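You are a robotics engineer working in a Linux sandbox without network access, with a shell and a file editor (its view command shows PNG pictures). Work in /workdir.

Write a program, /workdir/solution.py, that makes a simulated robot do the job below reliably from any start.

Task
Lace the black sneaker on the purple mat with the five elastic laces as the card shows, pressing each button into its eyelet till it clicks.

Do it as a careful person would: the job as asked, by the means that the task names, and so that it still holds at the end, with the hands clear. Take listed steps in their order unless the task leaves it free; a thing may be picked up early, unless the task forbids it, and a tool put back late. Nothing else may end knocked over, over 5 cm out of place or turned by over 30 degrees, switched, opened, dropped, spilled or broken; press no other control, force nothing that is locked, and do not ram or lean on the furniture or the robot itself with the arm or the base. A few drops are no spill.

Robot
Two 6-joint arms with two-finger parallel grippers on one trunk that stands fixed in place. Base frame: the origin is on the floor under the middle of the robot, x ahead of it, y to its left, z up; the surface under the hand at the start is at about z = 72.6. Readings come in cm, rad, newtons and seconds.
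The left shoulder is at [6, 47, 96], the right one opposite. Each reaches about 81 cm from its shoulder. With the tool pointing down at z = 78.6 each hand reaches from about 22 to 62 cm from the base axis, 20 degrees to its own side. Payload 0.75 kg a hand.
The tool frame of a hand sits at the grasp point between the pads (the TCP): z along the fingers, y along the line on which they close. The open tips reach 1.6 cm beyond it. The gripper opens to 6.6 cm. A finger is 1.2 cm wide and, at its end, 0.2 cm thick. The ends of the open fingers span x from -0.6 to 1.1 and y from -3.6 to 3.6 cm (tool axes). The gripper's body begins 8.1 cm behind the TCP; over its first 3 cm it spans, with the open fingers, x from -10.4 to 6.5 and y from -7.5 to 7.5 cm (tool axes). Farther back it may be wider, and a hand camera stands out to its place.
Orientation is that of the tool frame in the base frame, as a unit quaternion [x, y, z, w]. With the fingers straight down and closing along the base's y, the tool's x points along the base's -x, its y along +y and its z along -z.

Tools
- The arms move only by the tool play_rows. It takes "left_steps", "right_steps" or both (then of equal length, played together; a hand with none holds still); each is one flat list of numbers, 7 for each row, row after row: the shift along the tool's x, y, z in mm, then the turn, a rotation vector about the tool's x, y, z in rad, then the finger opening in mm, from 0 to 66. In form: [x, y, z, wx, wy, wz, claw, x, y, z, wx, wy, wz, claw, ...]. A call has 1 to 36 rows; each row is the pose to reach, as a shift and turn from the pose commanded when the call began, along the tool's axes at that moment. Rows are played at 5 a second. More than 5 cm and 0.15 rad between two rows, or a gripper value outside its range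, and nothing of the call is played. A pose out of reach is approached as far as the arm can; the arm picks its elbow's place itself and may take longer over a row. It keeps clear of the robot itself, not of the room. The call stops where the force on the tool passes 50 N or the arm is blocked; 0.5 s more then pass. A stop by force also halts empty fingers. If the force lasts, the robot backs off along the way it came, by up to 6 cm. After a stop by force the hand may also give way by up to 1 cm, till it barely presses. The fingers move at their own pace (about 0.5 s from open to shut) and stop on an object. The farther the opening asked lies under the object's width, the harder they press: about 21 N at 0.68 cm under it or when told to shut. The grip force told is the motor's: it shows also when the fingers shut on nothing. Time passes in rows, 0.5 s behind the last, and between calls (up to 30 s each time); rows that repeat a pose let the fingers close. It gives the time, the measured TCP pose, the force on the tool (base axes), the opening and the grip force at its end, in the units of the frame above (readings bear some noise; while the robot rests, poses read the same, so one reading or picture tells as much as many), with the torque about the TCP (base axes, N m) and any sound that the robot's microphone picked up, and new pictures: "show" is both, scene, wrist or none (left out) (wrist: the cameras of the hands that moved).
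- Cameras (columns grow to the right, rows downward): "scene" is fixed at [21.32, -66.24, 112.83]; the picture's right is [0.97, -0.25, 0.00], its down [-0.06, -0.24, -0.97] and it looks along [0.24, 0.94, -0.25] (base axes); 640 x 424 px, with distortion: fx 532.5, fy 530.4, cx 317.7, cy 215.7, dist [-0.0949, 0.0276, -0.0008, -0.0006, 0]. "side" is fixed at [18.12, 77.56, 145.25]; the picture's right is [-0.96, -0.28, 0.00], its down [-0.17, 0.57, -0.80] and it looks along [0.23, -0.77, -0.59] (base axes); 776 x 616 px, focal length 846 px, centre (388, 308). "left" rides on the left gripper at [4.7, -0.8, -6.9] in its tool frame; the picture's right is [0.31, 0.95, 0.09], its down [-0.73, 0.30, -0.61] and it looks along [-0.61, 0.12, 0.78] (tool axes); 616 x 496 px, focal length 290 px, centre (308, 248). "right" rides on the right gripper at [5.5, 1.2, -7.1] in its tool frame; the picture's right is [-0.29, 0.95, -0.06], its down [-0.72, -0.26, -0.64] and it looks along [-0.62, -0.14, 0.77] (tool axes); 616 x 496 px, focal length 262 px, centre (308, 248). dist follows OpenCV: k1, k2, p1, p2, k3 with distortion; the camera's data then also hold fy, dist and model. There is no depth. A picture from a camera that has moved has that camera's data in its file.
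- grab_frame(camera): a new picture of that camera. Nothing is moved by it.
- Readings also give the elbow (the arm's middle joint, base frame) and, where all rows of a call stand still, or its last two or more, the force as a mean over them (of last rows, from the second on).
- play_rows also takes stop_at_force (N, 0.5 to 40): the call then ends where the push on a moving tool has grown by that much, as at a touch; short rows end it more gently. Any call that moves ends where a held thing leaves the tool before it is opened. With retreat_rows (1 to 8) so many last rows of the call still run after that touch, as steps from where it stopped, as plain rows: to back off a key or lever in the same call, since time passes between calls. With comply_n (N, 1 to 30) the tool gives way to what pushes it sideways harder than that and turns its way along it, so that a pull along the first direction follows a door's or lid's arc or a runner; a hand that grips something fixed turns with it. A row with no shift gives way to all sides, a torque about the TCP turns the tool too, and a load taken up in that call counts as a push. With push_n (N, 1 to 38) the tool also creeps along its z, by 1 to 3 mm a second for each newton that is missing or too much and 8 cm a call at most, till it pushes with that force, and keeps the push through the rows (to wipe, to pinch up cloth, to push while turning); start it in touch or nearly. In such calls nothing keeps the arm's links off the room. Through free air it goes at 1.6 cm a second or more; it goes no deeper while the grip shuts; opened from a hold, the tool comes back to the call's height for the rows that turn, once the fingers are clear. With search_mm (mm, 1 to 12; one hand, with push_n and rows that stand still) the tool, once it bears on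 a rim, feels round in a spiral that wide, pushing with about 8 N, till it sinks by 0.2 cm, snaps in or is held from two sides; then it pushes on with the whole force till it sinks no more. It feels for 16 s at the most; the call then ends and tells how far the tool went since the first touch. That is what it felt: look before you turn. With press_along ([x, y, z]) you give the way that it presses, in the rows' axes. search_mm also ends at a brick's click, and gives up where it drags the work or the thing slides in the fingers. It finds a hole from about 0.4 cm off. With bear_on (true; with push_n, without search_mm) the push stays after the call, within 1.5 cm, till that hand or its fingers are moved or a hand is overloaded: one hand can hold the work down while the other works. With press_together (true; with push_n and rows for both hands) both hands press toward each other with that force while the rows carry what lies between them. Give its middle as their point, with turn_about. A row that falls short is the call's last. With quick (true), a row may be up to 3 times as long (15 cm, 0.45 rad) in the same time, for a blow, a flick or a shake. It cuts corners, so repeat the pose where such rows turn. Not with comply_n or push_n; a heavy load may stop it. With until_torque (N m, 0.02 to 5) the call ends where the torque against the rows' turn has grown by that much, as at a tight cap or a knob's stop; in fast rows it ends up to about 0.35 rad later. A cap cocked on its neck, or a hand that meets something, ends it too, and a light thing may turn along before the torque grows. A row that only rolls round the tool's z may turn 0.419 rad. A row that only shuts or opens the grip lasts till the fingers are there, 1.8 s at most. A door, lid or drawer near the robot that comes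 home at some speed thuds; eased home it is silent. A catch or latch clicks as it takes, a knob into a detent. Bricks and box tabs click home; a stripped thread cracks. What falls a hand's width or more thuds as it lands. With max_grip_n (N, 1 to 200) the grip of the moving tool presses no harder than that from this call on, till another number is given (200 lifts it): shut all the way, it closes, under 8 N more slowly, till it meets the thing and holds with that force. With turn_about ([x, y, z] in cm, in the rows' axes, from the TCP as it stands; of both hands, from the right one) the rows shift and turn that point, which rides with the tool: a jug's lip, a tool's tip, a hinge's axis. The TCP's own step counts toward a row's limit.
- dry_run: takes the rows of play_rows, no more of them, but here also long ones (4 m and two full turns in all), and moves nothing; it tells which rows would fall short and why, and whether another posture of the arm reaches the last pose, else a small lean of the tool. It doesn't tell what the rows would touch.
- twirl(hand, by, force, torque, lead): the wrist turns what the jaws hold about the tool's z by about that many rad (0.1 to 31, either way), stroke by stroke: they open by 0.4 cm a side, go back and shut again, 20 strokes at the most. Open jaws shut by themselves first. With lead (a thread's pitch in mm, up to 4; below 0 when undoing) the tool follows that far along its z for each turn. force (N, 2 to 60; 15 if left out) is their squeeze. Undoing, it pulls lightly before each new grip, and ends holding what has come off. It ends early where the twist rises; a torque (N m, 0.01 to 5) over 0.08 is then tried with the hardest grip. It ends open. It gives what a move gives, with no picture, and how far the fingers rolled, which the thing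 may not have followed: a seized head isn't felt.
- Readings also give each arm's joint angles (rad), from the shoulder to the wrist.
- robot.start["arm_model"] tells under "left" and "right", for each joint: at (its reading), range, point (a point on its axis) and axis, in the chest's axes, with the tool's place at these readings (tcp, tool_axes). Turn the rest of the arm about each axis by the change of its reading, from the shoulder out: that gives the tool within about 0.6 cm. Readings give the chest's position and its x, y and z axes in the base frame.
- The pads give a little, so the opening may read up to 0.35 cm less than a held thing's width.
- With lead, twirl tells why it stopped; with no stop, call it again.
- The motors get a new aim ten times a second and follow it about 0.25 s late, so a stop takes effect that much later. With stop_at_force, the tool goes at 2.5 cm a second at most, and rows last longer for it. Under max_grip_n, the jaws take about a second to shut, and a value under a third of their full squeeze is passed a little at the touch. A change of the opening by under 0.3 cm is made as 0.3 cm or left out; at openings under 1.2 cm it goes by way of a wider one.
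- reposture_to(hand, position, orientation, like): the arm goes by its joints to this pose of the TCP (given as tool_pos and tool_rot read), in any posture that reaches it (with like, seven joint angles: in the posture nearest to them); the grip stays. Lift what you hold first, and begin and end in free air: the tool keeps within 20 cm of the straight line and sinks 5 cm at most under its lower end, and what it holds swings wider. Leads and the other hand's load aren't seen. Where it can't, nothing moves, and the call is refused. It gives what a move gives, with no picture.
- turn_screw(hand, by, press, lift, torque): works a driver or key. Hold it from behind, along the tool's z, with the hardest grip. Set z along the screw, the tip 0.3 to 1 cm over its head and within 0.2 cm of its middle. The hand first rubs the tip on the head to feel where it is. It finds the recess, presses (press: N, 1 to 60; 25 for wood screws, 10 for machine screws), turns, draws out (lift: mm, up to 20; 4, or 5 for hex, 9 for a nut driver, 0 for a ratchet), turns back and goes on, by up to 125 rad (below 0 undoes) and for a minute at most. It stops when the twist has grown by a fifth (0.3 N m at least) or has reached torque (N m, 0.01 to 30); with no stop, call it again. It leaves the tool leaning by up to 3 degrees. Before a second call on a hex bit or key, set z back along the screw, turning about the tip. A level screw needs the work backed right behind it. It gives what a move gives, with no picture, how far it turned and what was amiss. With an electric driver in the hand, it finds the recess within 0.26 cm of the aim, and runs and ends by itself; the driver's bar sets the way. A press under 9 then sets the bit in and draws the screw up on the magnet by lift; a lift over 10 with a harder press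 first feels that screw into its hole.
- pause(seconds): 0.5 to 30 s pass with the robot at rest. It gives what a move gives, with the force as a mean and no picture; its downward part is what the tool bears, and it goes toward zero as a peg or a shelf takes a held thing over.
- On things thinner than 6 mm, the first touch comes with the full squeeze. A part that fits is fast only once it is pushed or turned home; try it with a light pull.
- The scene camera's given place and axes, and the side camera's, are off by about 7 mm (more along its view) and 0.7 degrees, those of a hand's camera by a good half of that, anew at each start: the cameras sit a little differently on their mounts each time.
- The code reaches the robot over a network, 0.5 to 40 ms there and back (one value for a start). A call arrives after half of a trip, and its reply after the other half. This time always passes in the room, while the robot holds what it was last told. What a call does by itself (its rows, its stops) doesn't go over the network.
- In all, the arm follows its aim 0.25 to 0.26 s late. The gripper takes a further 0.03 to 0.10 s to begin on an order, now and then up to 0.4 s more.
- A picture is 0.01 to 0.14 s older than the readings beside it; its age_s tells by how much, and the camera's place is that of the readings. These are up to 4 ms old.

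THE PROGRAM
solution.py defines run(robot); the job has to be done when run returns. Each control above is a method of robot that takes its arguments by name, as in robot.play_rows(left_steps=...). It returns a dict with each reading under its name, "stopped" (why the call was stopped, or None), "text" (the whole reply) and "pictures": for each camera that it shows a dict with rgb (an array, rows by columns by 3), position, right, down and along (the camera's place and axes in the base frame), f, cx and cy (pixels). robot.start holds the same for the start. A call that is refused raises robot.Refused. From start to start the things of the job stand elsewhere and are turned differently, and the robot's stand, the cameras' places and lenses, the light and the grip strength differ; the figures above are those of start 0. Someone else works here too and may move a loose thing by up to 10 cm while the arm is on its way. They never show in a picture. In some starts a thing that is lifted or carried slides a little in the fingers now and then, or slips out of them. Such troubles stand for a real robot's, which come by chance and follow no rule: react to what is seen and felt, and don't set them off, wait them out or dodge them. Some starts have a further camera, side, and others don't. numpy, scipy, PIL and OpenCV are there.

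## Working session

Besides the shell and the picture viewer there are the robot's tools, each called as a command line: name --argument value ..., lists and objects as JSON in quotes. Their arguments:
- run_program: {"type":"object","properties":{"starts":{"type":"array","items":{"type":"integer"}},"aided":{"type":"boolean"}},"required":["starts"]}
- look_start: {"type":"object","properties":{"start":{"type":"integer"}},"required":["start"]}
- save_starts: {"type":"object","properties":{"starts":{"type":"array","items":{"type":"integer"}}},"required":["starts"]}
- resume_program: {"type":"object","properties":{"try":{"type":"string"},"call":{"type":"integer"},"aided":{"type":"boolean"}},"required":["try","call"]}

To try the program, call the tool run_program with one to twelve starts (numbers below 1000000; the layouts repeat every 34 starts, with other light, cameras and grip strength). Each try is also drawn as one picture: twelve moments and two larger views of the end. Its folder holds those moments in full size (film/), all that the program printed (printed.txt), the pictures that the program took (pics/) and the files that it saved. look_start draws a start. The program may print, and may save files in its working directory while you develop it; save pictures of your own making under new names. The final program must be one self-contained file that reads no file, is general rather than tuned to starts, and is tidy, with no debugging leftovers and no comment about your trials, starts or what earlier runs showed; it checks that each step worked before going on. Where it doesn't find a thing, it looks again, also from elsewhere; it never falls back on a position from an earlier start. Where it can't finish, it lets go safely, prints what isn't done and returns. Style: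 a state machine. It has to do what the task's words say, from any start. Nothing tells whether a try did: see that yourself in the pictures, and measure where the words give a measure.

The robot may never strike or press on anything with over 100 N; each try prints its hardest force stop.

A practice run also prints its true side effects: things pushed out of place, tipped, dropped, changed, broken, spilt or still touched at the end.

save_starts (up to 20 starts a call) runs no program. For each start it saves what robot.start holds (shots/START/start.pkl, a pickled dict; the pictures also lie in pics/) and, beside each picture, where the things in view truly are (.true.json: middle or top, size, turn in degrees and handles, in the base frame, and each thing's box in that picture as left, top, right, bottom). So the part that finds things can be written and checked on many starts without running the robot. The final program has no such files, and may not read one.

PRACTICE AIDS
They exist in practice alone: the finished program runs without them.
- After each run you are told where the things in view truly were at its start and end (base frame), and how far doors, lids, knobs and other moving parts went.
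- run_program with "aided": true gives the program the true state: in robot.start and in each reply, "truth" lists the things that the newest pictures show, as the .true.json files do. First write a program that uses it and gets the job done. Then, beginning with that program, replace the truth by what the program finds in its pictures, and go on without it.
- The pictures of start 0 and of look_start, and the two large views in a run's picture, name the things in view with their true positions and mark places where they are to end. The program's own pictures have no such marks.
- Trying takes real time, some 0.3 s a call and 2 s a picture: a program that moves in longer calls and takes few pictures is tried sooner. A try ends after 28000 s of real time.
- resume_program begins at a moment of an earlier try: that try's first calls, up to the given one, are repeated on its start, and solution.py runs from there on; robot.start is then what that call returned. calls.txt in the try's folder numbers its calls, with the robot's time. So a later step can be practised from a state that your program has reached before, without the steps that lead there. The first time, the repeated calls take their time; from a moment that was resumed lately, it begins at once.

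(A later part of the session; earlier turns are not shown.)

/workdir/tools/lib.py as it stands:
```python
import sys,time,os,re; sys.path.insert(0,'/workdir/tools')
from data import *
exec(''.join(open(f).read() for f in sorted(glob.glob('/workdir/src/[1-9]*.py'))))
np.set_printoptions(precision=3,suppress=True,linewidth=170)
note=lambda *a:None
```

```bash
cd /workdir && sed -n 1,340p src/60_job.py
```

```text
# ---------------------------------------------------------------- the job

# The card's pattern as (colour, left eyelet, right eyelet), from the heel down, so that the free eyelets stay in sight.
LACING = [('blue', 4, 8), ('blue', 3, 9), ('orange', 2, 6), ('orange', 1, 7), ('white', 0, 5)]

MEETING = np.array([39.0, 0.0, 113.0])
LEANS = (0.38, 0.5, 0.62)
FORCES = range(2, 43, 4)
MOST_FORCE = 41
SKID = 0.5
WIDE = 6.6
MOST_SETBACKS = 20


class Job:
    """The state machine. Each state is a method that returns the next one."""

    def __init__(self, robot):
        self.rig = Rig(robot)
        self.left, self.right = self.rig.hands
        self.block, self.colours, self.taken = None, None, []
        self.laced = {}
        self.colour, self.eyelet, self.regrips = None, {}, 0
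        self.hand, self.seat, self.rim = None, None, 0.0
        self.rise, self.top = None, None
        self.helper, self.mismatch, self.setbacks = None, {}, 0

    def run(self):
        state = self.calibrate
        while state:
            note('STATE', state.__name__)
            try:
                state = state()
            except (Setback, self.rig.robot.Refused) as setback:
                print(f'{state.__name__}: {setback}')
                note('SETBACK', setback)
                self.setbacks += 1
                state = self.recover if self.setbacks < MOST_SETBACKS else self.give_up if self.setbacks < MOST_SETBACKS + 3 else None
        for colour, a, b in LACING:
            if a not in self.laced or b not in self.laced:
                print(f'Not done: the {colour} lace from left eyelet {a + 1} to right eyelet {b - 4}, counted from the toe.')

    # -- states

    def calibrate(self):
        """Find how each camera sits on its hand, from the open fingers in front of light ground."""
        rig, left, right = self.rig, self.left, self.right
        views = {hand: [hand.view] for hand in rig.hands}
        rig.swing_both({left: lookout(left, [40, 20, 99]), right: lookout(right, [41, 16, 98])}, look=True)
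        for hand in rig.hands:
            for place in ([36, 30, 98], [38, 48, 92], [42, 34, 88], None):
                views[hand].append(hand.view)
                hand.camera_fix, support = find_camera_fix(views[hand])
                note('camera', hand.name, carry(inverse(hand.camera_fix), NIP) - NIP, support)
                if support > 0.8 or place is None:
                    break
                rig.swing(hand, stance(hand, place, 0.5, 0.1), look=True)
        return self.survey

    def survey(self):
        """Find the shoe from above."""
        hand = self.right
        self.park(self.left)
        for place in ([41, 16, 98], [38, 6, 100], [38, 26, 100], [47, 12, 100]):
            self.rig.swing(hand, lookout(hand, place), look=True)
            fit = find_shoe(hand.view, frame(None, [place[0] + 2, 10 - place[1], 78]), self.laced, 14, 0.7)
            note('shoe', fit.pose[:3, 3], fit.seen, fit.lead)
            if len(fit.seen) >= 6 and fit.lead > 0.8:
                self.left.shoe = hand.shoe = level(fit.pose)
                self.park(hand)
                return self.choose
        raise Setback('the shoe is not in sight')

    def choose(self):
        for colour, a, b in LACING:
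            if a not in self.laced or b not in self.laced:
                self.colour, self.eyelet, self.regrips = colour, {self.left: a, self.right: b}, 0
                return self.locate_block if self.block is None else self.pick
        return self.inspect

    def locate_block(self):
        """Find the block from above, and which lace lies in which of its slots."""
        hand = self.left
        for place in ([40, 20, 99], [40, 10, 99], [40, 32, 99], [48, 20, 99]):
            self.rig.swing(hand, lookout(hand, place), look=True)
            middle = np.array([place[0] + 3, place[1] - 10, hand.shoe[2, 3] - 3.3])
            pose, score, colours = search_block(hand.view, middle, 22, self.slots(), np.arange(-1.5, 1.55, 0.1))
            colours = self.colours or colours
            fit = fit_block([hand.view], pose, colours, self.taken, [1, 1, 1.5, 0.06, 0.06, 0.1])
            note('block', score, colours, fit.pose[:3, 3], fit.support)
            if len(fit.seen) >= 6 and sorted(colours) == sorted(colour for colour, _, _ in LACING):
                self.block, self.colours = level(fit.pose), colours
                return self.pick
        raise Setback('the laces are not in sight')

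    def pick(self):
        """The left hand takes the lace by its left button and draws it off the block."""
        rig, hand = self.rig, self.left
        slot = next((k for k, c in enumerate(self.colours) if c == self.colour and k not in self.taken), None)
        if slot is None:
            return self.give_up
        button, grip = self.plan_pick(slot)

        def tool(height):
            return self.block @ lifted(button, height) @ inverse(grip)

        hand.opening = WIDE
        heads = [stand(k, colour, end)[:3, 3] for k, colour in enumerate(self.colours) for end in (1, -1)]
        shift = vantage({hand: tool(4)}, carry(self.block, heads))
        rig.swing(hand, posture_near(hand, shifted(tool(4), shift)), look=True)
        self.find_block()
        if miss(hand, shifted(tool(4), shift)) > 3.5:
            return self.pick
        hand.opening = 2.6
        rig.swing(hand, posture_near(hand, tool(3), 0.05), look=True)
        self.track_block(slot, 0.5)
        for height in (1.3, 0.4, 0, 0, 0):
            rig.nudge(hand, tool(height), look=True)
            self.track_block(slot, 0.25)
            note('pick', height, carry(inverse(tool(0)) @ hand.pose, NIP) - NIP)
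            if miss(hand, tool(0)) < 0.17:
                break
        if miss(hand, tool(0)) > 0.4:
            raise Setback('the fingers do not get to the button')
        self.grasp(hand, self.block @ button)
        across, up = -2 * button[1, 3] * self.block[:3, 1], self.block[:3, 2]
        self.taken.append(slot)
        rig.go(hand, *[shifted(hand.pose, a * across + b * up) for a, b in ((0, 1.3), (0.3, 2.8), (0.8, 4.2), (0.8, 7))], pace=1.0)
        return self.offer

    def offer(self):
        """The hand that has the lace holds it up, so that its free button hangs in the other hand's reach."""
        giver = self.holders(1)[0]
        place = carry(giver.pose, NIP)
        if place[2] < 95:
            self.rig.swing(giver, stance(giver, [min(place[0], 45), giver.side * place[1] + 3, 95], 1.0, 0.6))
        self.rig.swing(giver, stance(giver, MEETING + 0.92 * SPAN[self.colour] * UP, 1.1, 0.9, -UP))
        return self.catch

    def catch(self):
        """The free hand takes the hanging button from below; the first time it looks from afar, as the arms' readings disagree."""
        rig, giver = self.rig, self.holders(1)[0]
        taker = rig.other(giver)
        grip = grip_frame(min(LEANS, key=lambda lean: self.lean_cost(taker, lean)))
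        below = carry(giver.pose, NIP) - 0.92 * SPAN[self.colour] * UP
        afar = [] if taker in self.mismatch else [([-1.5, 2.5 * np.sin(2 * self.setbacks), 7.5], 5.5)]
        button = frame(axes_along(UP, [0.17, taker.side, 0]), below + self.mismatch.pop(taker, 0))

        def tool(away):
            return button @ inverse(shifted(grip, away))

        taker.opening = WIDE
        for away, reach in [*afar, ([1.0, 0, 4.8], 1.5)]:
            rig.swing(taker, posture_near(taker, tool(away), 0.1), look=True)
            button = self.sight_hanging(taker, button, reach)
        taker.opening = 2.4
        for distance in (2.0, 0.7, 0, 0, 0):
            rig.nudge(taker, tool(distance * np.array([0.3, 0, 0.95])), look=True)
            button = self.sight_hanging(taker, button, 0.6)
            if miss(taker, tool(0)) < 0.16:
                break
        self.grasp(taker, button)
        self.mismatch[taker] = button[:3, 3] - below
        rig.swing_both({giver: stance(giver, [38, 1.3, 112], 1.1, 0.7), taker: stance(taker, [39, 1.7, 109.3], 2.0, 1.5)})
        rig.swing_both({hand: abreast(hand) for hand in rig.hands})
        return self.carry

    def regrip(self):
        """A hand whose button sits badly lets it hang from the other hand, to take it anew."""
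        rig, hand = self.rig, min(self.holders(2), key=lambda hand: well_held(hand.held))
        self.regrips += 1
        rig.swing_both({hand: abreast(hand) for hand in rig.hands})
        hand.held = None
        rig.grip(hand, 2.4)
        self.withdraw(hand)
        return self.offer

    def carry(self):
        """Both hands look at the shoe, then bring the left button over its eyelet."""
        rig, left, right = self.rig, *self.holders(2)
        retreats = [[-3, 0, 5], [-2, 6, 8], [-2, -6, 8], [4, 0, 8], [0, 0, 2], [0, 0, 12]]
        retreat = np.zeros(3)
        for _ in range(8):
            tools = self.plan_hover()
            shift = vantage(tools, carry(left.shoe, EYELETS))
            rig.swing_both({hand: posture_near(hand, shifted(tool, shift + retreat), 0.1) for hand, tool in tools.items()}, look=True)
            if all([self.identify_shoe(hand) for hand in rig.hands]):
                if max(miss(hand, shifted(tool, shift)) for hand, tool in self.plan_hover().items()) < 3.5:
                    break
                retreat = np.zeros(3)
            else:
                retreat = retreats[0]
                retreats = retreats[1:] + retreats[:1]
        else:
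            raise Setback('the eyelets are not in sight')
        if self.regrips < 3 and not all(well_held(hand.held) for hand in rig.hands):
            return self.regrip
        tools = {hand: inverse(hand.shoe) @ tool for hand, tool in self.plan_hover().items()}
        for part in (0.4, 0):
            rig.swing_both({hand: posture_near(hand, shifted(hand.shoe @ tool, part * shift), 0.05) for hand, tool in tools.items()}, look=True)
            for hand in rig.hands:
                self.follow_shoe(hand)
        note('carry', shift, left.q, right.q, room_between(left.pose, right.pose))
        self.hand = left
        return self.press

    def turn_in(self):
        """The hand with the second button turns it over its eyelet."""
        rig, hand = self.rig, self.holders(1)[0]
        self.hand, self.seat = hand, seat_for(hand, hand.held, self.eyelet[hand], self.laced, self.helper and at_shoe(self.helper))[1]
        for part in (0.5, 1):
            path = swing_path(hand.chain, hand.q, posture_near(hand, hand.shoe @ lifted(self.seat, 2.6) @ inverse(hand.held), 0.05))
            rig.move({hand: path[:1 + int(part * len(path))]}, look=True)
            self.follow_shoe(hand)
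        return self.press

    def press(self):
        """Set the stud into the eyelet and push till it clicks; where it meets the rim, try beside."""
        rig, hand, planned = self.rig, self.hand, self.hand.held
        misses, lead, halfway = [], np.zeros(2), 0
        rig.clicked, self.rim = False, 0.0
        for _ in range(9):
            aim = likeliest_hole(misses)
            self.hover(aim + lead)
            if abs(lean_of(hand.held) - lean_of(planned)) > 0.17 or jut(hand.held) < min(0, jut(planned) - 0.2):
                raise Setback('the button has shifted in the fingers')
            tip = self.push_home(aim, lead)
            deep = tip[2] > 0.3 and np.linalg.norm(tip[:2] - aim) < 0.27
            halfway += deep
            if not rig.clicked and (halfway > 2 or not self.comes_free()):
                if not deep:
                    self.push_home(self.stud_end()[:2], sure=True)
                if not rig.clicked:
                    return self.stamp
            if rig.clicked:
                note('CLICK', self.eyelet[hand], len(misses))
                return self.let_go
            if not deep:
                rim = np.clip(tip[2], -0.2, 0.2) * (abs(tip[2]) < 0.3)
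                misses.append(tip[:2] - rim * self.slope(carry(hand.held, STUD_END)))
                lead = np.clip(lead + 0.5 * np.clip(aim - tip[:2], -0.25, 0.25), -0.25, 0.25)
                self.rim += rim / (len(misses) + 1)
        raise Setback('the stud does not find its eyelet')

    def stamp(self):
        """A button that sticks half way in its eyelet is pressed home with the two fingertips on its top."""
        rig, hand = self.rig, self.hand
        if self.rise is None:
            self.rise = np.clip(STUD_LENGTH - self.stud_end()[2], 0.15, 0.45)
            self.release(hand)
        self.top = np.array([0, 0, -HEAD_HALF - self.rise])
        gap = self.at_seat(CORNER) - self.top
        for height, opening in ((1.1, hand.opening), (1.1, 0.35), (0.45, 0.35)):
            hand.opening = opening
            rig.nudge(hand, shifted(hand.pose, -self.axes() @ (gap + height * UP)), CORNER, rest=3, look=True)
            gap = self.sight_top(False)
            note('over', gap, self.top)
        gap, urge = self.close_in(CORNER, gap, self.sight_top, 0.5 * self.slope(CORNER)), np.zeros(2)
        for force in (2, 4, 8, 14, 20, 24, 28, 30, 32, 34, 36):
            urge = np.clip(-gap[:2] if force == 2 else 0.6 * urge - self.top[:2], -0.35, 0.35)
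            axes = self.axes()
            rig.bear(hand, CORNER, axes @ np.r_[0.3 * urge, 0.1], force * self.way_of_push(axes[:, 2]), axes[:, :2] @ (0.7 * urge), 0.25 * (force > 20))
            self.rise = np.clip(-HEAD_HALF - self.at_seat(CORNER)[2], 0.1, 0.55)
            if rig.clicked:
                note(f'stamp{force}', self.top + HEAD_HALF * UP, hand.force)
                note('CLICK', self.eyelet[hand], 'stamp')
                return self.let_go
            gap = self.sight_top()
            note(f'stamp{force}', self.top + HEAD_HALF * UP, hand.force, gap)
            toppling = force > 4 and np.linalg.norm(self.top[:2]) > 0.42
            if toppling or np.linalg.norm(gap) > 0.45 or np.linalg.norm(hand.force) > MOST_FORCE - 2:
                break
        self.release(hand)
        raise Setback('the button does not click')

    def let_go(self):
        """Leave the button that has clicked, unless the shoe has to be held by it."""
        hand, other = self.hand, self.rig.other(self.hand)
        self.laced[self.eyelet[hand]], self.rise = self.colour, None
        if hand.held is not None and self.wants_help(other):
            return self.steady
        self.leave(hand)
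        if self.helper:
            self.leave(self.helper)
        return self.choose if other.held is None else self.turn_in

    def steady(self):
        """The hand holds the shoe down by the button that it has put in."""
        hand = self.helper = self.hand
        axis, hand.held = self.axes()[:, 2], None
        self.rig.bear(hand, NIP, 0.02 * axis, 8 * axis)
        note('steady', hand.force)
        return self.turn_in

    def inspect(self):
        """Look whether all buttons sit in the shoe."""
        hand, seen = self.right, set()
        middle = carry(hand.shoe, EYELETS.mean(axis=0))
        for shift in ([-3, 0, 10], [-3, -6, 8], [-3, 6, 8], [0, -3, 9]):
            hand.opening = WIDE
            self.rig.swing(hand, posture_near(hand, pointing(middle + shift, 0, 0.1, [-1, 0, 0])), look=True)
            seen |= set(find_shoe(hand.view, hand.shoe, self.laced, 4, 0.2).seen)
            note('inspect', seen)
            if seen >= set(self.laced):
                break
        unseen = sorted(set(self.laced) - seen)
        print('All ten buttons have clicked' + (f'; those in eyelets {unseen} could not be made out.' if unseen else ' and are seen in their eyelets.'))
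        return self.finish

    def finish(self):
        for hand in self.rig.hands:
            self.park(hand)

    def recover(self):
        """Get clear, and go on from what the hands hold."""
        rig = self.rig
        if self.rise is not None:
            return self.let_go if rig.clicked else self.stamp
        if self.helper and not (rig.other(self.helper).holds() and self.eyelet[rig.other(self.helper)] not in self.laced):
            self.leave(self.helper)
        for hand in rig.hands:
            if hand is not self.helper and (hand.held is None or not hand.holds() or self.eyelet[hand] in self.laced):
                hand.held = None
                rig.grip(hand, max(hand.opening, 2.0))
                self.withdraw(hand)
        holders = [hand for hand in rig.hands if hand.held is not None]
        seated = [k for k in self.eyelet.values() if k in self.laced]
        for hand in holders:
            rig.go(hand, shifted(hand.pose, UP))
        if self.left.shoe is None:
            return self.survey
        if len(holders) == 2:
            return self.carry
        if holders:
            return self.turn_in if seated else self.offer
        if len(self.laced) == 2 * len(self.taken):
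            self.block = None
            return self.choose
        return self.give_up
```

```bash
cd /workdir && sed -n 341,680p src/60_job.py; cat tools/dbg.py
```

```text
    def give_up(self):
        """Lay down a lace that is still free, beside the shoe, and let go."""
        rig = self.rig
        fast = self.rise is not None or set(self.eyelet.values()) & set(self.laced)
        for hand in sorted(rig.hands, key=Hand.holds):
            if hand.holds() and not fast and not rig.other(hand).holds():
                for ahead, height in ((0, 12), (0, 1), (-4, -3.5)):
                    place = carry(level(hand.shoe), [ahead, 7.5 * hand.side, height])
                    rig.swing(hand, stance(hand, place * [1, hand.side, 1], 1.3, 0.6))
            hand.held = None
            rig.grip(hand, max(hand.opening, 2.0))
            self.withdraw(hand)

    # -- moves

    def park(self, hand):
        hand.opening, rest = WIDE, stance(hand, [35, 24, 100], 0.8, 0.4)
        if hand.q[4] < 0.1:
            self.rig.reposture(hand, rest)
        self.rig.swing(hand, rest)

    def withdraw(self, hand):
        back = hand.pose @ frame(None, [0, 0, -5])
        self.rig.go(hand, back, shifted(back, max(0, 90 - back[2, 3]) * UP))
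        self.park(hand)

    def holders(self, count):
        """The hands that have a button, which must be so many."""
        hands = [hand for hand in self.rig.hands if hand.held is not None and hand.holds()]
        if len(hands) != count:
            raise Setback('a button has left the fingers')
        return hands

    def grasp(self, hand, button):
        """Shut the fingers on the button at this pose."""
        self.rig.grip(hand, 0.0, look=True)
        if not hand.holds():
            raise Setback('the fingers have missed the button')
        hand.held, hand.sightings = squared(inverse(hand.pose) @ button), []
        note('grasped', hand.name, hand.gap, hand.held[:3, 3], np.degrees(spin_of(hand.held[:3, :3])))
        self.track_held(hand)
        hand.sightings = []

    def release(self, hand):
        """Ease off the push without any pull at the button, and open."""
        self.rig.grip(hand, hand.opening, lean=0.7, rest=1)
        hand.held = None
        if hand.opening == 0:
            self.rig.grip(hand, 2.0, lean=0.5)

    def leave(self, hand):
        """Let go of a button in the shoe and get clear."""
        self.helper = None if hand is self.helper else self.helper
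        self.release(hand)
        clear = shifted(hand.pose, -2.5 * (hand.shoe @ seat(self.eyelet[hand]))[:3, 2])
        self.rig.go(hand, clear, clear @ frame(None, [0, 0, -6]), pace=1.2)
        self.park(hand)

    def hover(self, aim):
        """Bring the stud close over a place of the eyelet's face, on the line of sight, where it meets that place at whatever distance."""
        rig, hand = self.rig, self.hand
        slope, goal = self.slope(carry(hand.held, STUD_END)), np.r_[aim, 0]
        for side, depth in ((aim - 0.5 * slope, -0.85), (aim - 0.4 * slope, -0.4)):
            shift = self.axes() @ np.r_[side, depth - STUD_LENGTH]
            rig.nudge(hand, shifted(hand.shoe @ self.seat @ inverse(hand.held), shift), carry(hand.held, STUD_END), look=True)
            self.track_held(hand)
            tip = self.sight_stud(False)
        self.close_in(carry(hand.held, STUD_END), tip - goal, lambda: self.sight_stud() - goal, slope)

    def close_in(self, point, gap, sight, slope):
        """Bring a point of the tool just over its goal, at last by the wrist alone; sight() tells anew where it is from there."""
        rig, hand, axes, urge = self.rig, self.hand, self.axes(), 0
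        for step in range(7):
            error = gap[2] * slope - gap[:2]
            if gap[2] < -0.3:
                rig.nudge(hand, shifted(hand.pose, -axes @ (gap + 0.17 * np.r_[slope, 1])), point, look=True)
            elif gap[2] < 0.15 and np.linalg.norm(error) > 0.07 + 0.015 * step:
                urge = 0.6 * urge + error
                rig.move({hand: [hand.q + hand.wrist_step(axes[:, :2] @ urge, point, axes @ np.r_[slope, 1])]}, look=True, free=False)
            else:
                break
            gap = sight()
            note('touch', gap[:2] - gap[2] * slope, gap)
            if np.linalg.norm(gap[:2]) > 1.3:
                raise Setback('the hand does not come over the eyelet')
        return gap

    def push_home(self, aim, lead=0, sure=False):
        """Push ever harder till the button clicks, slides in the fingers or, unless it is sure to be in the hole, does not sink.

        lead: how far beside the aim to steer at first. Gives where the stud's end has got.
        """
        rig, hand = self.rig, self.hand
        axes, axis = self.axes(), (hand.pose @ hand.held)[:3, 2]
        tip, held, slide = self.stud_end(), hand.held, 0.0
        depths, juts = [], [jut(held)]
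        for force in FORCES:
            entering = force < 8 and tip[2] < 0.15
            aside = np.clip(aim + entering * lead - tip[:2], -0.15, 0.15) * [1, 1 if entering else 0.3]
            rig.bear(hand, carry(hand.held, STUD_END), 0.1 * axis, force * self.way_of_push(axis), axes[:, :2] @ aside, 0.15 * entering)
            tip, (fit, sight) = self.sight_stud(), fit_held([hand.view], self.colour, held, 0)
            held = fit if sight > 0.3 else held
            juts.append(jut(held))
            slide = np.median(juts[:4]) - juts[-1]
            note(f'push{force}', tip, hand.force, jut(held), sight)
            tip[2] -= slide * (slide > 0.06)
            depths.append(tip[2])
            inside = sure or force > 6 and tip[2] > 0.35
            astray = np.linalg.norm(tip[:2] - aim) > (0.4 if inside else 0.3 if force < 6 else 0.22) or tip[2] > STUD_LENGTH + 0.4
            blocked = force >= 14 and not inside and tip[2] < 0.27 and tip[2] - depths[1] < 0.02 * len(depths)
            if rig.clicked or astray or blocked or slide > (0.16 if inside else 0.1) or np.linalg.norm(hand.force) > MOST_FORCE:
                break
        hand.held, hand.sightings = held if slide > 0.06 else hand.held, []
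        return tip

    def comes_free(self):
        """Lift gently: whether the stud leaves the shoe, as it does from the rim, or sticks in its eyelet."""
        hand = self.hand
        depth = self.sight_stud(False)[2]
        for force in (1, 2.5, 4, 5):
            self.rig.bear(hand, carry(hand.held, STUD_END), 0.25 * UP, force * UP)
            rise = depth - self.sight_stud(False)[2]
            note('lift', force, rise, hand.force)
            if rise > 0.35:
                self.track_held(hand)
                return True
        return False

    # -- plans

    def way_of_push(self, axis):
        """Along the axis where the shoe is held; else as near to it as leaves the shoe standing."""
        return axis if self.helper else heading(np.arctan2(axis[1], axis[0]), min(angle_between(axis, -UP), SKID))

    def wants_help(self, hand):
        """Whether a push along the hand's eyelet would shove the shoe away, and the other hand has room to stay and hold it."""
        k = self.eyelet[hand]
        if hand.held is None or angle_between(EYELET_AXES[k], UP) < SKID:
            return False
        alone, beside = [seat_for(hand, hand.held, k, self.laced, partner)[0] for partner in (None, at_shoe(self.rig.other(hand)))]
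        note('help', alone, beside)
        return beside < alone + 1.5

    def lean_cost(self, hand, lean):
        """How ill a button that leans so in the fingers suits the hand's eyelet."""
        try:
            return seat_for(hand, grip_frame(lean), self.eyelet[hand], self.laced)[0] + ((lean - LEANS[0]) / 0.15) ** 2
        except Setback:
            return 100 - lean

    def plan_pick(self, slot):
        """The button's pose in the block's frame, turned as the hand best takes it, and its pose in the fingers."""
        hand, choices = self.left, []
        for lean in LEANS:
            grip, later = grip_frame(lean), self.lean_cost(hand, lean)
            for yaw in np.arange(0, 2 * np.pi, 0.2):
                button = stand(slot, self.colour, 1) @ frame(about_z(yaw))
                tool = self.block @ lifted(button, 1.0) @ inverse(grip)
                away = angle_between((self.block @ button)[:2, 0], (hand.chain.shoulder - tool[:3, 3])[:2])
                choices.append((later + away ** 2 + (self.block @ button)[0, 0], tool, (button, grip)))
        return best_posture(hand, choices)[2]

    def plan_hover(self):
        """The tool poses with the left button over its eyelet and the right one waiting beside."""
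        left, right = self.rig.hands
        self.seat = seat_for(left, left.held, self.eyelet[left], self.laced)[1]
        wait = waiting_pose(right, self.eyelet[right], self.colour, self.seat @ inverse(left.held), self.seat)
        return {left: left.shoe @ lifted(self.seat, 2.2) @ inverse(left.held), right: right.shoe @ wait}

    # -- looks

    def slots(self):
        if self.colours is None:
            return [list(SPAN)] * len(SLOTS)
        return [[None if k in self.taken else colour] for k, colour in enumerate(self.colours)]

    def find_block(self):
        view = self.left.view
        guesses = [search_block(view, self.block[:3, 3] + height * UP, 6, self.slots(), [azimuth_of(self.block) + turn])[0]
                   for height in (-1.2, 0, 1.2) for turn in np.linspace(-0.16, 0.16, 5)]
        fits = [fit_block([view], guess, self.colours, self.taken, [1, 1, 1.5, 0.06, 0.06, 0.1]) for guess in (*guesses, self.block)]
        fit = max(fits, key=lambda f: f.support.sum())
        note('find block', fit.pose[:3, 3] - self.block[:3, 3], np.degrees(spin_of(fit.pose[:3, :3])), fit.support)
        if len(fit.seen) < 4:
            raise Setback('the block is not where it was')
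        self.block = fit.pose

    def track_block(self, slot, loose):
        fit = fit_block([self.left.view], self.block, self.colours, self.taken, [loose + 0.05] * 3 + [0.015, 0.015, 0.02])
        note('  block', fit.pose[:3, 3] - self.block[:3, 3], fit.support)
        if (slot, 1) not in fit.seen and len(fit.seen) < 2:
            raise Setback('the button is not where it was')
        self.block = fit.pose

    def sight_hanging(self, hand, button, reach):
        fit = fit_hanging(hand.view, self.colour, button, reach)
        note('hang', fit.pose[:3, 3] - button[:3, 3], carry(inverse(hand.pose), fit.pose[:3, 3]), fit.support)
        if fit.support.max() < 0.6:
            raise Setback('the hanging button is not in sight')
        return frame(button[:3, :3], fit.pose[:3, 3])

    def screened(self, hand):
        """The hand's picture, told what hides the shoe in it: its own button and the other hand."""
        other = self.rig.other(hand)
        middles = carry(inverse(at_shoe(hand)) @ at_shoe(other), BALLS[:, :3])
        hand.view.screens = list(zip(middles, 0.8 * BALLS[:, 3]))
        if hand.held is not None:
            hand.view.screens += [(carry(hand.held, [0, 0, z]), radius) for z, radius in ((0, 0.82), (1.1, 0.27))]
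        if self.rise is not None:
            standing = hand.shoe @ lifted(seat(self.eyelet[self.hand]), self.rise - 0.2)
            hand.view.screens.append(((inverse(hand.pose) @ standing)[:3, 3], 1.05))
        return hand.view

    def identify_shoe(self, hand):
        """Whether the hand's picture shows beyond doubt which eyelet is which."""
        self.track_held(hand)
        for reach, turn in ((4, 0.2), (13, 0.6)):
            fit = find_shoe(self.screened(hand), level(hand.shoe), self.laced, reach, turn)
            note('identify', hand.name, reach, offset(hand.shoe, fit.pose), fit.seen, fit.missed, fit.score, fit.lead)
            if len(fit.seen) >= 4 and fit.score > 1.2 and fit.lead > 0.9:
                other = self.rig.other(hand)
                hand.shoe = fit.pose
                if shoe_gap(hand.shoe, other.shoe) > 4:
                    other.shoe = hand.shoe
                return True
        return False

    def follow_shoe(self, hand):
        """Find the shoe again after a move of some centimetres."""
        self.track_held(hand)
        fit = find_shoe(self.screened(hand), hand.shoe, self.laced, 1.4, 0)
        note('follow', hand.name, offset(hand.shoe @ seat(self.eyelet[hand]), fit.pose @ seat(self.eyelet[hand])), fit.seen, fit.missed, fit.score, fit.lead)
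        if not fit.seen or len(fit.missed) > len(fit.seen):
            raise Setback('the shoe is not where it was')
        hand.shoe = fit.pose

    def track_shoe(self, sliding):
        """Follow the shoe through a short move of the pressing hand. sliding: the shoe keeps its height."""
        hand, k = self.hand, self.eyelet[self.hand]
        sigma = [0.2, 0.2, 0.005, 0.001, 0.001, 0.015] if sliding else [0.2] * 3 + [0.015] * 3
        fit = fit_shoe([self.screened(hand)], hand.shoe, self.laced, sigma, 0.2)
        if len(fit.missed) > len(fit.seen):
            fit = find_shoe(hand.view, hand.shoe, self.laced, 1.4, 0)
        note('  shoe', hand.name, offset(hand.shoe @ seat(k), fit.pose @ seat(k)), fit.seen, fit.missed)
        if fit.seen:
            hand.shoe = fit.pose
        elif k in fit.missed and not self.rig.clicked:
            raise Setback('the eyelet is not where it was')

    def sight_stud(self, sliding=True):
        if not self.hand.holds() and not self.rig.clicked:
            raise Setback('the button has left the fingers')
        self.track_shoe(sliding)
        return self.stud_end()

    def sight_top(self, sliding=True):
        """Find the top of a button that sticks in its eyelet; gives where the fingertips are from there."""
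        hand, k = self.hand, self.eyelet[self.hand]
        self.track_shoe(sliding)
        button, sight = fit_standing(hand.view.bare(), self.colour, hand.shoe @ lifted(seat(k), self.rise))
        note('  standing', sight)
        if sight > 0.4:
            self.top = carry(inverse(hand.shoe @ seat(k)) @ button, [0, 0, -HEAD_HALF])
        gap = self.at_seat(CORNER) - self.top
        if gap[2] < -0.8 and (sight < 0.4 or np.linalg.norm(self.top[:2]) > 0.7):
            self.rise = None
            raise Setback('the button has come out of its eyelet')
        return gap

    def axes(self):
        """The axes of the seat at which the pressing hand works."""
        return (self.hand.shoe @ seat(self.eyelet[self.hand]))[:3, :3]

    def at_seat(self, point):
        """Where a point of the pressing tool is in the frame of its seat."""
        return carry(inverse(seat(self.eyelet[self.hand])) @ at_shoe(self.hand), point)

    def slope(self, point):
        """How far the line of sight to a point of the pressing tool runs across the eyelet for each cm of depth."""
        eye = self.at_seat(self.hand.view.in_hand().eye) - self.at_seat(point)
        return 0.85 * eye[:2] / eye[2]

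    def stud_end(self):
        """Where the stud's end is: beside the middle of its eyelet, and how deep under the rim."""
        point = carry(self.hand.held, STUD_END)
        return self.at_seat(point) - [0, 0, HEAD_HALF] - self.rim * np.r_[self.slope(point), 1]

    def track_held(self, hand):
        """Follow the button in the fingers by its last pictures."""
        hand.sightings = hand.sightings[-2:] + [hand.view]
        held, sight = fit_held(hand.sightings, self.colour, hand.held, 0.5, 0.4 * (len(hand.sightings) > 1))
        note('  held', hand.name, hand.gap, held[:3, 3], np.degrees(spin_of(held[:3, :3]))[1], carry(held, STUD_END), sight)
        if sight > 0.25:
            hand.held = held


def lookout(hand, place):
    """A posture from which the hand's camera looks down and inward."""
    return stance(hand, place, 1.57, 0.15, [0, 1, 0])


def abreast(hand):
    """The posture in which both hands hold a lace between them."""
    return stance(hand, [37, 2.2, 103], 1.35, 0.7)


def at_shoe(hand):
    """The hand's tool pose in the shoe's frame."""
    return inverse(hand.shoe) @ hand.pose


def miss(hand, tool):
    return np.linalg.norm(carry(tool, NIP) - carry(hand.pose, NIP))


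def azimuth_of(pose):
    return np.arctan2(pose[1, 0], pose[0, 0])


def level(pose):
    return frame(about_z(azimuth_of(pose)), pose[:3, 3])


def squared(held):
    """The pose that a button takes when the pads shut on it."""
    return frame(about_y(lean_of(held)), held[:3, 3] * [1, 0, 1])


def run(robot):
    Job(robot).run()


# ---- debugging aids (not part of the final program)
import pickle as _pickle, traceback as _traceback
def _slim(rep):
    rep = dict(rep)
    rep['pictures'] = {k: {**p, 'rgb': cv2.imencode('.jpg', np.ascontiguousarray(p['rgb'][..., ::-1]), [cv2.IMWRITE_JPEG_QUALITY, 93, cv2.IMWRITE_JPEG_SAMPLING_FACTOR, cv2.IMWRITE_JPEG_SAMPLING_FACTOR_444])[1]} for k, p in (rep.get('pictures') or {}).items()}
    return rep
class Spy:
    def __init__(self, robot):
        self._r = robot; self.start = robot.start; self.Refused = robot.Refused; self.log = [('start', {}, _slim(robot.start))]
        self.f = open('debug.txt', 'w'); self.truth = robot.start.get('truth'); self.time = robot.start.get('time_s'); self.states = []
    def __getattr__(self, name):
        def call(**kw):
            rep = getattr(self._r, name)(**kw)
            self.log.append((name, kw, _slim(rep)))
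            if isinstance(rep, dict) and rep.get('truth'): self.truth = rep['truth']
            if isinstance(rep, dict) and 'time_s' in rep: self.time = rep['time_s']
            return rep
        return call
    def note(self, *a):
        if a[0] == 'STATE': self.states.append((len(self.log) - 1, a[1], _snapshot(JOB)))
        with np.printoptions(precision=2, suppress=True, linewidth=200):
            print(f'[{len(self.log)-1} t={self.time}]', *[round(x, 3) if isinstance(x, float) else x for x in a], file=self.f, flush=True)
    def save(self):
        _pickle.dump(self.log, open('log.pkl', 'wb')); _pickle.dump(self.states, open('states.pkl', 'wb'))
RESUME = None
def _convert(x, f):
    if isinstance(x, dict): return {_convert(k, f): _convert(v, f) for k, v in x.items()}
    if isinstance(x, (list, tuple, set)): return type(x)(_convert(v, f) for v in x)
    return f(x)
def _snapshot(job):
    plain = lambda o, skip: _convert({k: v for k, v in vars(o).items() if k not in skip}, lambda x: '@' + x.name if isinstance(x, Hand) else x)
    return _pickle.dumps((job.first, plain(job, ('rig', 'first', 'calibrate')), plain(job.rig, ('robot',)), [plain(h, ('chain', 'view', 'sightings')) for h in job.rig.hands]))
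_init = Job.__init__
def _init_job(job, robot):
    global JOB
    JOB = job
    if RESUME:
        first, attrs, rig, hands = _pickle.loads(RESUME[1]); robot.start = {**first, **robot.start}; robot.log[0] = ('start', {}, _slim(robot.start))
    job.first = {k: v for k, v in robot.start.items() if k not in ('pictures', 'truth', 'text')}
    _init(job, robot)
    if RESUME:
        for o, d in zip((job, job.rig, *job.rig.hands), (attrs, rig, *hands)):
            vars(o).update(_convert(d, lambda x: getattr(job.rig, x[1:]) if isinstance(x, str) and x[:1] == '@' else x))
        for h in job.rig.hands: job.rig.look(h)
        job.calibrate = getattr(job, RESUME[0])
Job.__init__ = _init_job
def truth_near(hand):
    B = [t for t in (SPY.truth or []) if 'button' in t['name']]
    if not B: return ''
    t = min(B, key=lambda t: np.linalg.norm(np.array(t['centre']) - carry(hand.pose, NIP)))
    return t['centre'], t['tilt']
experiment = run
def run(robot):
    global note, SPY
    SPY = spy = Spy(robot); note = spy.note
    try:
        experiment(spy)
    except Exception:
        note(_traceback.format_exc()); print(_traceback.format_exc()[-600:])
    finally:
        spy.save()
```

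```bash
cd /workdir && mkdir -p old/v031 && cp solution.py old/v031/ && cat tools/t_drag.py tools/t_room.py tools/d.sh tools/st.py; ls runs | tail -30
```

```text
exec(open('/workdir/tools/lib.py').read())
J=[]
for d in sorted(sum([glob.glob(f'/workdir/runs/{a}*') for a in sys.argv[1:]],[])):
    out=[]; drag=0; n=0; e=None; want=False
    for l in open(d+'/debug.txt'):
        m=re.match(r'\[(\d+) t=\S+\]\s+(\S+)(.*)',l)
        if not m: continue
        w=m[3].split(); V=lambda k=0: np.array([float(x) for x in re.findall(r'\[([-\d. e]*)\]',m[3])[k].split()])
        if m[2]=='block' and '   block' in l: b=V()
        if m[2]=='STATE' and w[0]=='pick': drag=np.zeros(3); n=0
        if m[2]=='pick':
            e=V()
            if float(w[0])<0.3: drag+=b; n+=1
        if m[2]=='STATE' and w[0]=='carry' and e is not None: want=True
        if m[2]=='held' and w[0]=='left' and want:
            h=frame(about_y(np.radians(float(m[3].split(']')[1].split()[0]))),V()); J.append((jut(h),carry(inverse(h),CORNER)[0],e[2],np.linalg.norm(drag[:2])))
            out.append('%d:d%.0f z%.0f j%.0f'%(n,100*np.linalg.norm(drag[:2]),100*e[2],100*jut(h))); want=False; e=None
    print(d.split('start')[-1],' | '.join(out))
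J=np.array(J); print(J.mean(axis=0),J.std(axis=0),jut(grip_frame(.38)),carry(inverse(grip_frame(.38)),CORNER)[0])
exec(open('/workdir/tools/show.py').read())
for d in sorted(glob.glob(f'/workdir/runs/{sys.argv[1]}*')):
    run=d.split('/')[-1]; log=load(run); out=[]; L=Hand('left',log[0][2]); R=Hand('right',log[0][2])
    S=pickle.load(open(d+'/states.pkl','rb')); helped=False; wait=[]
    for s,e in zip(S,S[1:]):
        _,job,_,hands=pickle.loads(e[2]); rooms=[]
        if s[1] in('press','turn_in','carry') and hands[0]['shoe'] is not None:
            for i in range(s[0]+1,e[0]+1):
                L.read(log[i][2]); R.read(log[i][2])
                rooms.append((room_between(L.pose,R.pose),room_between(inverse(hands[0]['shoe'])@L.pose,inverse(hands[1]['shoe'])@R.pose)))
            if rooms:
                m=np.min(rooms,axis=0)
                if job.get('helper'): out.append('%s%d %.1f/%.1f'%(s[1][0],job['eyelet']['@right'],*m))
                elif m[1]<9: wait.append(m)
    print(run[9:],'wait',np.min(wait,axis=0).round(1),*out)
#!/bin/bash
# d.sh run first last [pattern]: debug lines between two calls
awk -v a=$2 -v b=$3 '{n=substr($1,2)+0; if(n>=a&&n<=b)print}' /workdir/runs/$1/debug.txt | grep -E "${4:-\] [a-zA-Z]}" | sed -E 's/ t=[0-9.]*//; s/  +/ /g; s/\[ /[/g; s/ \]/]/g; s/([ [-])0\./\1./g' | cut -c1-${W:-170}
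"""st.py runprefix: per start the grip, and for each button tries/force at the click (s: stamped)"""
import re,sys,glob,pickle
for d in sorted(sum([glob.glob(f'/workdir/runs/{a}*') for a in sys.argv[1:]],[])):
    log=pickle.load(open(d+'/log.pkl','rb')); g=[max(r.get(h+'_grip_force',0) for _,_,r in log) for h in('left','right')]
    out=[]; n=0; last=''
    for l in open(d+'/debug.txt'):
        m=re.match(r'\[(\d+) t=\S+\] (\S+)(.*)',l)
        if not m: continue
        if m[2].startswith(('push','stamp')): last=m[2]; n+=m[2] in('push2',)
        if m[2]=='CLICK': out.append(f"{n}/{last.replace('push','').replace('stamp','s')}"); n=0
        if m[2]=='SETBACK': out.append('!'+m[1])
    odd=[f"{i}:{r['heard']}" for i,(_,_,r) in enumerate(log) if r.get('heard') and 'snap' not in str(r['heard'])]
    print(d.split('start')[-1],'%.0f/%.0f'%tuple(g),*out,*odd)
026_start82
026_start83
026_start84
027_start73
028_start71
029_start103
029_start107
029_start114
029_start85
029_start86
029_start87
029_start88
029_start89
029_start90
029_start91
029_start92
029_start93
030_start103
031_start100
031_start70
031_start72
031_start75
031_start77
031_start79
031_start94
031_start95
031_start96
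031_start97
031_start98
031_start99
```

```bash
cd /workdir && grep -n -E "pick|block|SETBACK|grasped" runs/031_start100/debug.txt | cut -c1-170 | head -120
```

```text
7:[4 t=11.7] STATE locate_block
8:[5 t=14.6] block 0.832 ['orange', 'blue', 'white', 'orange', 'blue'] [41.77 13.08 74.92] [0.88 0.8  0.69 0.8  0.56 0.71 0.93 0.93 0.67 0.85]
9:[5 t=14.6] STATE pick
10:[6 t=20.7] find block [ 1.02 -0.83  0.6 ] [ 3.74 -0.57 -6.79] [0.86 0.84 0.83 0.91 0.5  0.61 0.91 0.78 0.6  0.75]
11:[7 t=23.7]   block [-0.06 -0.19 -0.1 ] [0.85 0.64 0.89 0.71 0.26 0.52 1.   0.92 0.   0.  ]
12:[8 t=25.3]   block [-0.   -0.1   0.04] [0.85 0.78 0.88 0.72 0.4  0.44 1.   0.   1.   0.  ]
13:[8 t=25.3] pick 1.3 [-0.61  0.02 -1.23]
14:[9 t=26.5]   block [-0.05 -0.11  0.  ] [0.86 0.76 0.84 0.38 0.35 0.43 0.93 0.   1.   0.  ]
15:[9 t=26.5] pick 0.4 [-0.02  0.28 -0.21]
16:[10 t=27.5]   block [ 0.02 -0.03  0.02] [0.86 0.81 0.51 0.39 0.44 0.4  0.85 0.   0.83 0.  ]
17:[10 t=27.5] pick 0 [-0.15 -0.14 -0.12]
18:[11 t=28.5]   block [-0.02  0.05 -0.  ] [0.88 0.82 0.45 0.21 0.32 0.33 0.69 0.   0.89 0.  ]
19:[11 t=28.5] pick 0 [-0.09  0.03 -0.01]
20:[12 t=30.1] grasped left 0.99 [ 0.5  -0.    1.23] [ 0.   21.41  0.  ]
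29:[21 t=53.2] grasped right 0.97 [ 0.49 -0.    1.3 ] [ 0.   20.93  0.  ]
119:[66 t=139.1] STATE pick
120:[67 t=141.7] find block [-0.15  1.   -0.18] [ 3.7  -0.35 -7.6 ] [0.   0.   0.88 0.88 0.65 0.65 0.89 0.93 0.83 0.67]
121:[68 t=144.6]   block [-0.32 -0.03 -0.08] [0.   0.   0.   0.   0.   0.   0.84 0.82 0.73 0.65]
122:[69 t=146.2]   block [-0.02 -0.1  -0.02] [0.   0.   0.   0.   0.   0.   0.88 0.85 0.65 0.63]
123:[69 t=146.2] pick 1.3 [-0.48  0.03 -1.26]
124:[70 t=147.4]   block [ 0.   -0.06  0.03] [0.   0.   0.   0.   0.   0.   0.92 0.77 0.74 0.65]
125:[70 t=147.4] pick 0.4 [-0.06  0.09 -0.4 ]
126:[71 t=148.4]   block [ 0.04 -0.07 -0.02] [0.   0.   0.   0.   0.   0.   0.89 0.86 0.51 0.64]
127:[71 t=148.4] pick 0 [0.11 0.06 0.04]
128:[72 t=150.0] grasped left 0.99 [ 0.3  -0.    1.19] [ 0.   21.07  0.  ]
136:[80 t=170.5] grasped right 0.97 [ 0.43 -0.    1.27] [ 0.   21.23  0.  ]
271:[146 t=292.3] STATE pick
272:[147 t=295.1] find block [ 0.47 -0.01  0.28] [ 3.86 -0.27 -7.29] [0.77 0.82 0.83 0.83 0.48 0.54 0.86 0.95 1.   1.  ]
273:[148 t=297.8]   block [-0.04 -0.29 -0.1 ] [0.91 0.9  0.58 0.67 0.52 0.   0.96 0.   1.   0.  ]
274:[149 t=299.4]   block [-0.03 -0.14  0.02] [0.88 0.93 0.75 0.58 0.42 0.   0.92 0.   1.   0.  ]
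275:[149 t=299.4] pick 1.3 [-0.67  0.03 -1.31]
276:[150 t=300.6]   block [ 0.01 -0.09  0.01] [0.9  0.91 0.67 0.   0.38 0.   0.85 0.   0.25 0.  ]
277:[150 t=300.6] pick 0.4 [-0.17  0.14 -0.45]
278:[151 t=301.5]   block [ 0.3  -0.23 -0.05] [0.88 0.9  0.58 0.   0.41 0.   0.78 0.   0.   0.  ]
279:[151 t=301.5] pick 0 [ 0.13  0.19 -0.02]
280:[152 t=302.5]   block [ 0.51 -0.22  0.05] [0.9  0.77 0.83 0.   0.47 0.   0.78 0.   0.   0.  ]
281:[152 t=302.5] pick 0 [ 0.42  0.2  -0.25]
282:[153 t=303.5]   block [ 0.6  -0.25  0.03] [0.9  0.6  0.75 0.   0.39 0.   0.59 0.   0.   0.  ]
283:[153 t=303.5] pick 0 [ 0.5   0.23 -0.26]
284:[153 t=303.5] SETBACK the fingers do not get to the button
287:[159 t=314.1] STATE locate_block
288:[160 t=317.0] block 0.706 ['orange', 'blue', 'white', 'orange', 'blue'] [42.9  12.76 74.91] [0.82 1.   0.67 1.   0.53 0.79 0.93 0.93 1.   1.  ]
289:[160 t=317.0] STATE pick
290:[161 t=322.9] find block [ 1.08 -0.83  0.58] [ 3.44 -0.37 -5.91] [0.91 0.89 1.   0.83 0.42 0.48 0.9  0.92 1.   1.  ]
291:[162 t=325.4]   block [-0.06 -0.3  -0.04] [0.89 0.91 1.   0.92 0.   0.18 0.   0.   0.   0.  ]
292:[163 t=326.7]   block [-0.01 -0.1  -0.01] [0.88 0.92 0.92 0.92 0.   0.   0.   0.   0.   0.  ]
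293:[163 t=326.7] pick 1.3 [-0.48  0.29 -1.22]
294:[164 t=327.9]   block [-0.03 -0.1   0.06] [0.88 0.92 1.   0.79 0.43 0.   1.   0.   0.   0.  ]
295:[164 t=327.9] pick 0.4 [-0.21  0.02 -0.4 ]
296:[165 t=328.9]   block [ 0.08 -0.02 -0.01] [0.88 0.92 0.83 0.77 0.47 0.   0.77 0.   0.   0.  ]
297:[165 t=328.9] pick 0 [-0.02 -0.06 -0.16]
298:[166 t=329.9]   block [ 0.23 -0.05  0.  ] [0.9  0.92 0.83 0.85 0.43 0.   0.82 0.   0.   0.  ]
299:[166 t=329.9] pick 0 [ 0.07 -0.   -0.19]
300:[167 t=330.9]   block [ 0.42 -0.15 -0.02] [0.9  0.85 1.   0.69 0.42 0.   0.89 0.   0.   0.  ]
301:[167 t=330.9] pick 0 [ 0.26  0.03 -0.31]
302:[167 t=330.9] SETBACK the fingers do not get to the button
305:[173 t=341.8] STATE locate_block
306:[174 t=344.8] block 0.701 ['orange', 'blue', 'white', 'orange', 'blue'] [43.39 12.6  74.89] [0.82 0.8  0.83 1.   0.53 0.64 0.8  0.86 1.   1.  ]
307:[174 t=344.8] STATE pick
308:[175 t=350.7] find block [ 1.05 -0.8   0.6 ] [ 3.81 -0.4  -5.67] [0.91 0.87 0.92 1.   0.38 0.43 0.9  0.91 1.   1.  ]
309:[176 t=353.2]   block [-0.   -0.32  0.03] [0.89 0.91 0.78 0.92 0.   0.29 0.   0.   0.   0.  ]
310:[177 t=354.6]   block [-0.03 -0.14 -0.02] [0.83 0.92 1.   0.92 0.4  0.   1.   0.   0.   0.  ]
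311:[177 t=354.6] pick 1.3 [-0.54  0.08 -1.2 ]
312:[178 t=355.8]   block [-0.   -0.06 -0.  ] [0.86 0.89 0.83 1.   0.4  0.   1.   0.   0.   0.  ]
313:[178 t=355.8] pick 0.4 [-0.03  0.22 -0.32]
314:[179 t=356.8]   block [ 0.26 -0.17 -0.04] [0.9  0.92 0.75 1.   0.42 0.   1.   0.   0.   0.  ]
315:[179 t=356.8] pick 0 [ 0.09  0.14 -0.13]
316:[180 t=357.7]   block [ 0.43 -0.14  0.03] [0.92 0.92 1.   0.92 0.42 0.   0.89 0.   0.   0.  ]
317:[180 t=357.7] pick 0 [ 0.26  0.13 -0.22]
318:[181 t=358.7]   block [ 0.56 -0.08 -0.06] [0.9  0.7  1.   0.69 0.4  0.   0.89 0.   0.   0.  ]
319:[181 t=358.7] pick 0 [ 0.43  0.15 -0.35]
320:[181 t=358.7] SETBACK the fingers do not get to the button
323:[187 t=369.8] STATE locate_block
324:[188 t=372.7] block 0.694 ['orange', 'blue', 'white', 'orange', 'blue'] [44.58 12.17 74.87] [0.81 0.93 1.   1.   0.6  0.71 0.87 0.85 1.   1.  ]
325:[188 t=372.7] STATE pick
326:[189 t=378.7] find block [ 1.07 -0.77  0.6 ] [ 3.44 -0.27 -5.08] [0.91 0.89 0.92 0.92 0.48 0.37 0.86 0.89 1.   1.  ]
327:[190 t=381.3]   block [-0.04 -0.3  -0.02] [0.91 0.91 1.   0.85 0.   0.42 0.   0.   0.   0.  ]
328:[191 t=382.7]   block [-0.03 -0.1   0.03] [0.9  0.92 0.75 0.77 0.36 0.   1.   0.   0.   0.  ]
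329:[191 t=382.7] pick 1.3 [-0.59  0.04 -1.31]
330:[192 t=383.9]   block [-0.01 -0.08  0.01] [0.92 0.92 0.92 0.64 0.33 0.   1.   0.   0.   0.  ]
331:[192 t=383.9] pick 0.4 [-0.1   0.14 -0.3 ]
332:[193 t=384.9]   block [ 0.11 -0.06 -0.06] [0.9  0.92 0.92 0.79 0.42 0.   1.   0.   0.   0.  ]
333:[193 t=384.9] pick 0 [-0.03  0.17 -0.15]
334:[194 t=385.9]   block [ 0.19 -0.09 -0.05] [0.9  0.62 0.92 0.31 0.33 0.   0.89 0.   0.   0.  ]
335:[194 t=385.9] pick 0 [ 0.09  0.16 -0.24]
336:[195 t=386.9]   block [ 0.2  -0.21  0.01] [0.9  0.47 0.67 0.38 0.2  0.   0.75 0.   0.   0.  ]
337:[195 t=386.9] pick 0 [ 0.18  0.24 -0.18]
338:[196 t=388.5] grasped left 1.03 [ 0.36 -0.    1.45] [ 0.   22.48  0.  ]
346:[204 t=409.7] grasped right 0.95 [ 0.38 -0.    1.28] [ 0.   21.02  0.  ]
362:[219 t=448.7] grasped left 0.97 [ 0.43 -0.    1.3 ] [ 0.   21.72  0.  ]
434:[256 t=521.1] STATE pick
435:[257 t=523.7] find block [-0.22  0.83 -0.08] [ 4.02 -0.04 -5.29] [1.   1.   0.92 1.   0.5  0.57 0.88 0.92 1.   1.  ]
436:[258 t=526.6]   block [-0.24  0.04 -0.09] [0.   0.   0.   0.   0.94 0.86 0.91 0.91 0.92 1.  ]
437:[259 t=528.2]   block [-0.08 -0.13 -0.1 ] [0.   0.   0.   0.   0.94 0.88 0.88 0.9  0.75 0.  ]
438:[259 t=528.2] pick 1.3 [-0.4   0.15 -1.22]
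439:[260 t=529.4]   block [ 0.06 -0.11  0.09] [0.   0.   0.   0.   0.94 0.89 0.94 0.9  0.67 0.  ]
440:[260 t=529.4] pick 0.4 [ 0.18  0.13 -0.23]
441:[261 t=530.4]   block [ 0.02 -0.02 -0.01] [0.   0.   0.   0.   0.93 0.89 0.9  0.86 0.67 0.  ]
442:[261 t=530.4] pick 0 [ 0.06 -0.05  0.  ]
443:[262 t=532.0] grasped left 0.97 [0.37 0.   1.24] [ 0.   21.18  0.  ]
451:[270 t=552.0] grasped right 0.97 [ 0.29 -0.    1.07] [ 0.   21.49  0.  ]
523:[307 t=623.8] STATE pick
524:[308 t=626.4] find block [0.08 0.14 0.12] [ 3.84  0.03 -5.15] [1.   0.92 0.83 1.   0.42 0.5  1.   1.   1.   1.  ]
525:[309 t=629.3]   block [-0.11 -0.04 -0.08] [0.   0.   0.91 0.91 0.59 0.67 0.83 0.75 0.83 0.  ]
526:[310 t=630.9]   block [-0.05 -0.11 -0.02] [0.   0.   1.   0.96 0.42 0.53 0.83 0.   0.92 0.  ]
527:[310 t=630.9] pick 1.3 [-0.58  0.04 -1.19]
528:[311 t=632.1]   block [ 0.02 -0.11  0.  ] [0.   0.   0.92 0.84 0.5  0.53 0.75 0.   0.92 0.  ]
529:[311 t=632.1] pick 0.4 [ 0.06  0.15 -0.19]
530:[312 t=633.1]   block [0.01 0.02 0.01] [0.   0.   1.   0.81 0.42 0.64 0.75 0.   0.58 0.  ]
531:[312 t=633.1] pick 0 [-0.24 -0.06 -0.09]
532:[313 t=634.0]   block [-0.01  0.01 -0.03] [0.   0.   0.96 0.96 0.48 0.59 0.83 0.   0.75 0.  ]
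533:[313 t=634.0] pick 0 [-0.14 -0.11  0.  ]
534:[314 t=635.2]   block [ 0.03 -0.02  0.03] [0.   0.   1.   1.   0.47 0.11 0.92 0.   1.   0.  ]
535:[314 t=635.2] pick 0 [0.2  0.13 0.01]
536:[315 t=636.9] grasped left 0.99 [ 0.26 -0.    1.23] [ 0.  21.3  0. ]
545:[324 t=658.0] grasped right 0.97 [ 0.41 -0.    1.33] [ 0.   21.39  0.  ]
```

```bash
cd /workdir && cat tools/v.py | head -30; python3 tools/v.py 031_start100 110 3 3 l149 l150 l151 l152 l153 l195
```

```text
"""v.py run r k cols hand:i ... : crops round the fingertips"""
exec(open('/workdir/tools/show.py').read())
log=load(sys.argv[1]); r,k,cols=map(int,sys.argv[2:5]); ims=[]
for a in sys.argv[5:]:
    h={'l':'left','r':'right','s':'scene','d':'side'}[a[0]]; i=int(a[1:])
    while h not in log[i][2]['pictures']: i-=1
    if a[0] in 'sd' or r==0:
        im=pic(log,i,h)['rgb']
        if r: im=cv2.resize(im,None,fx=2*r*k/im.shape[1],fy=2*r*k/im.shape[1],interpolation=cv2.INTER_AREA)
        cv2.putText(im,a,(4,14),0,0.5,(255,255,0)); ims.append(im); continue
    H=view_at(log,i,h); v=H.view
    ims.append(crop(v,v.project(carry(H.pose,[0.4,0,2.0])),r,k,label=a[0]+str(i),gain=1.2))
grid(ims,cols,'/workdir/view/a.png')
```

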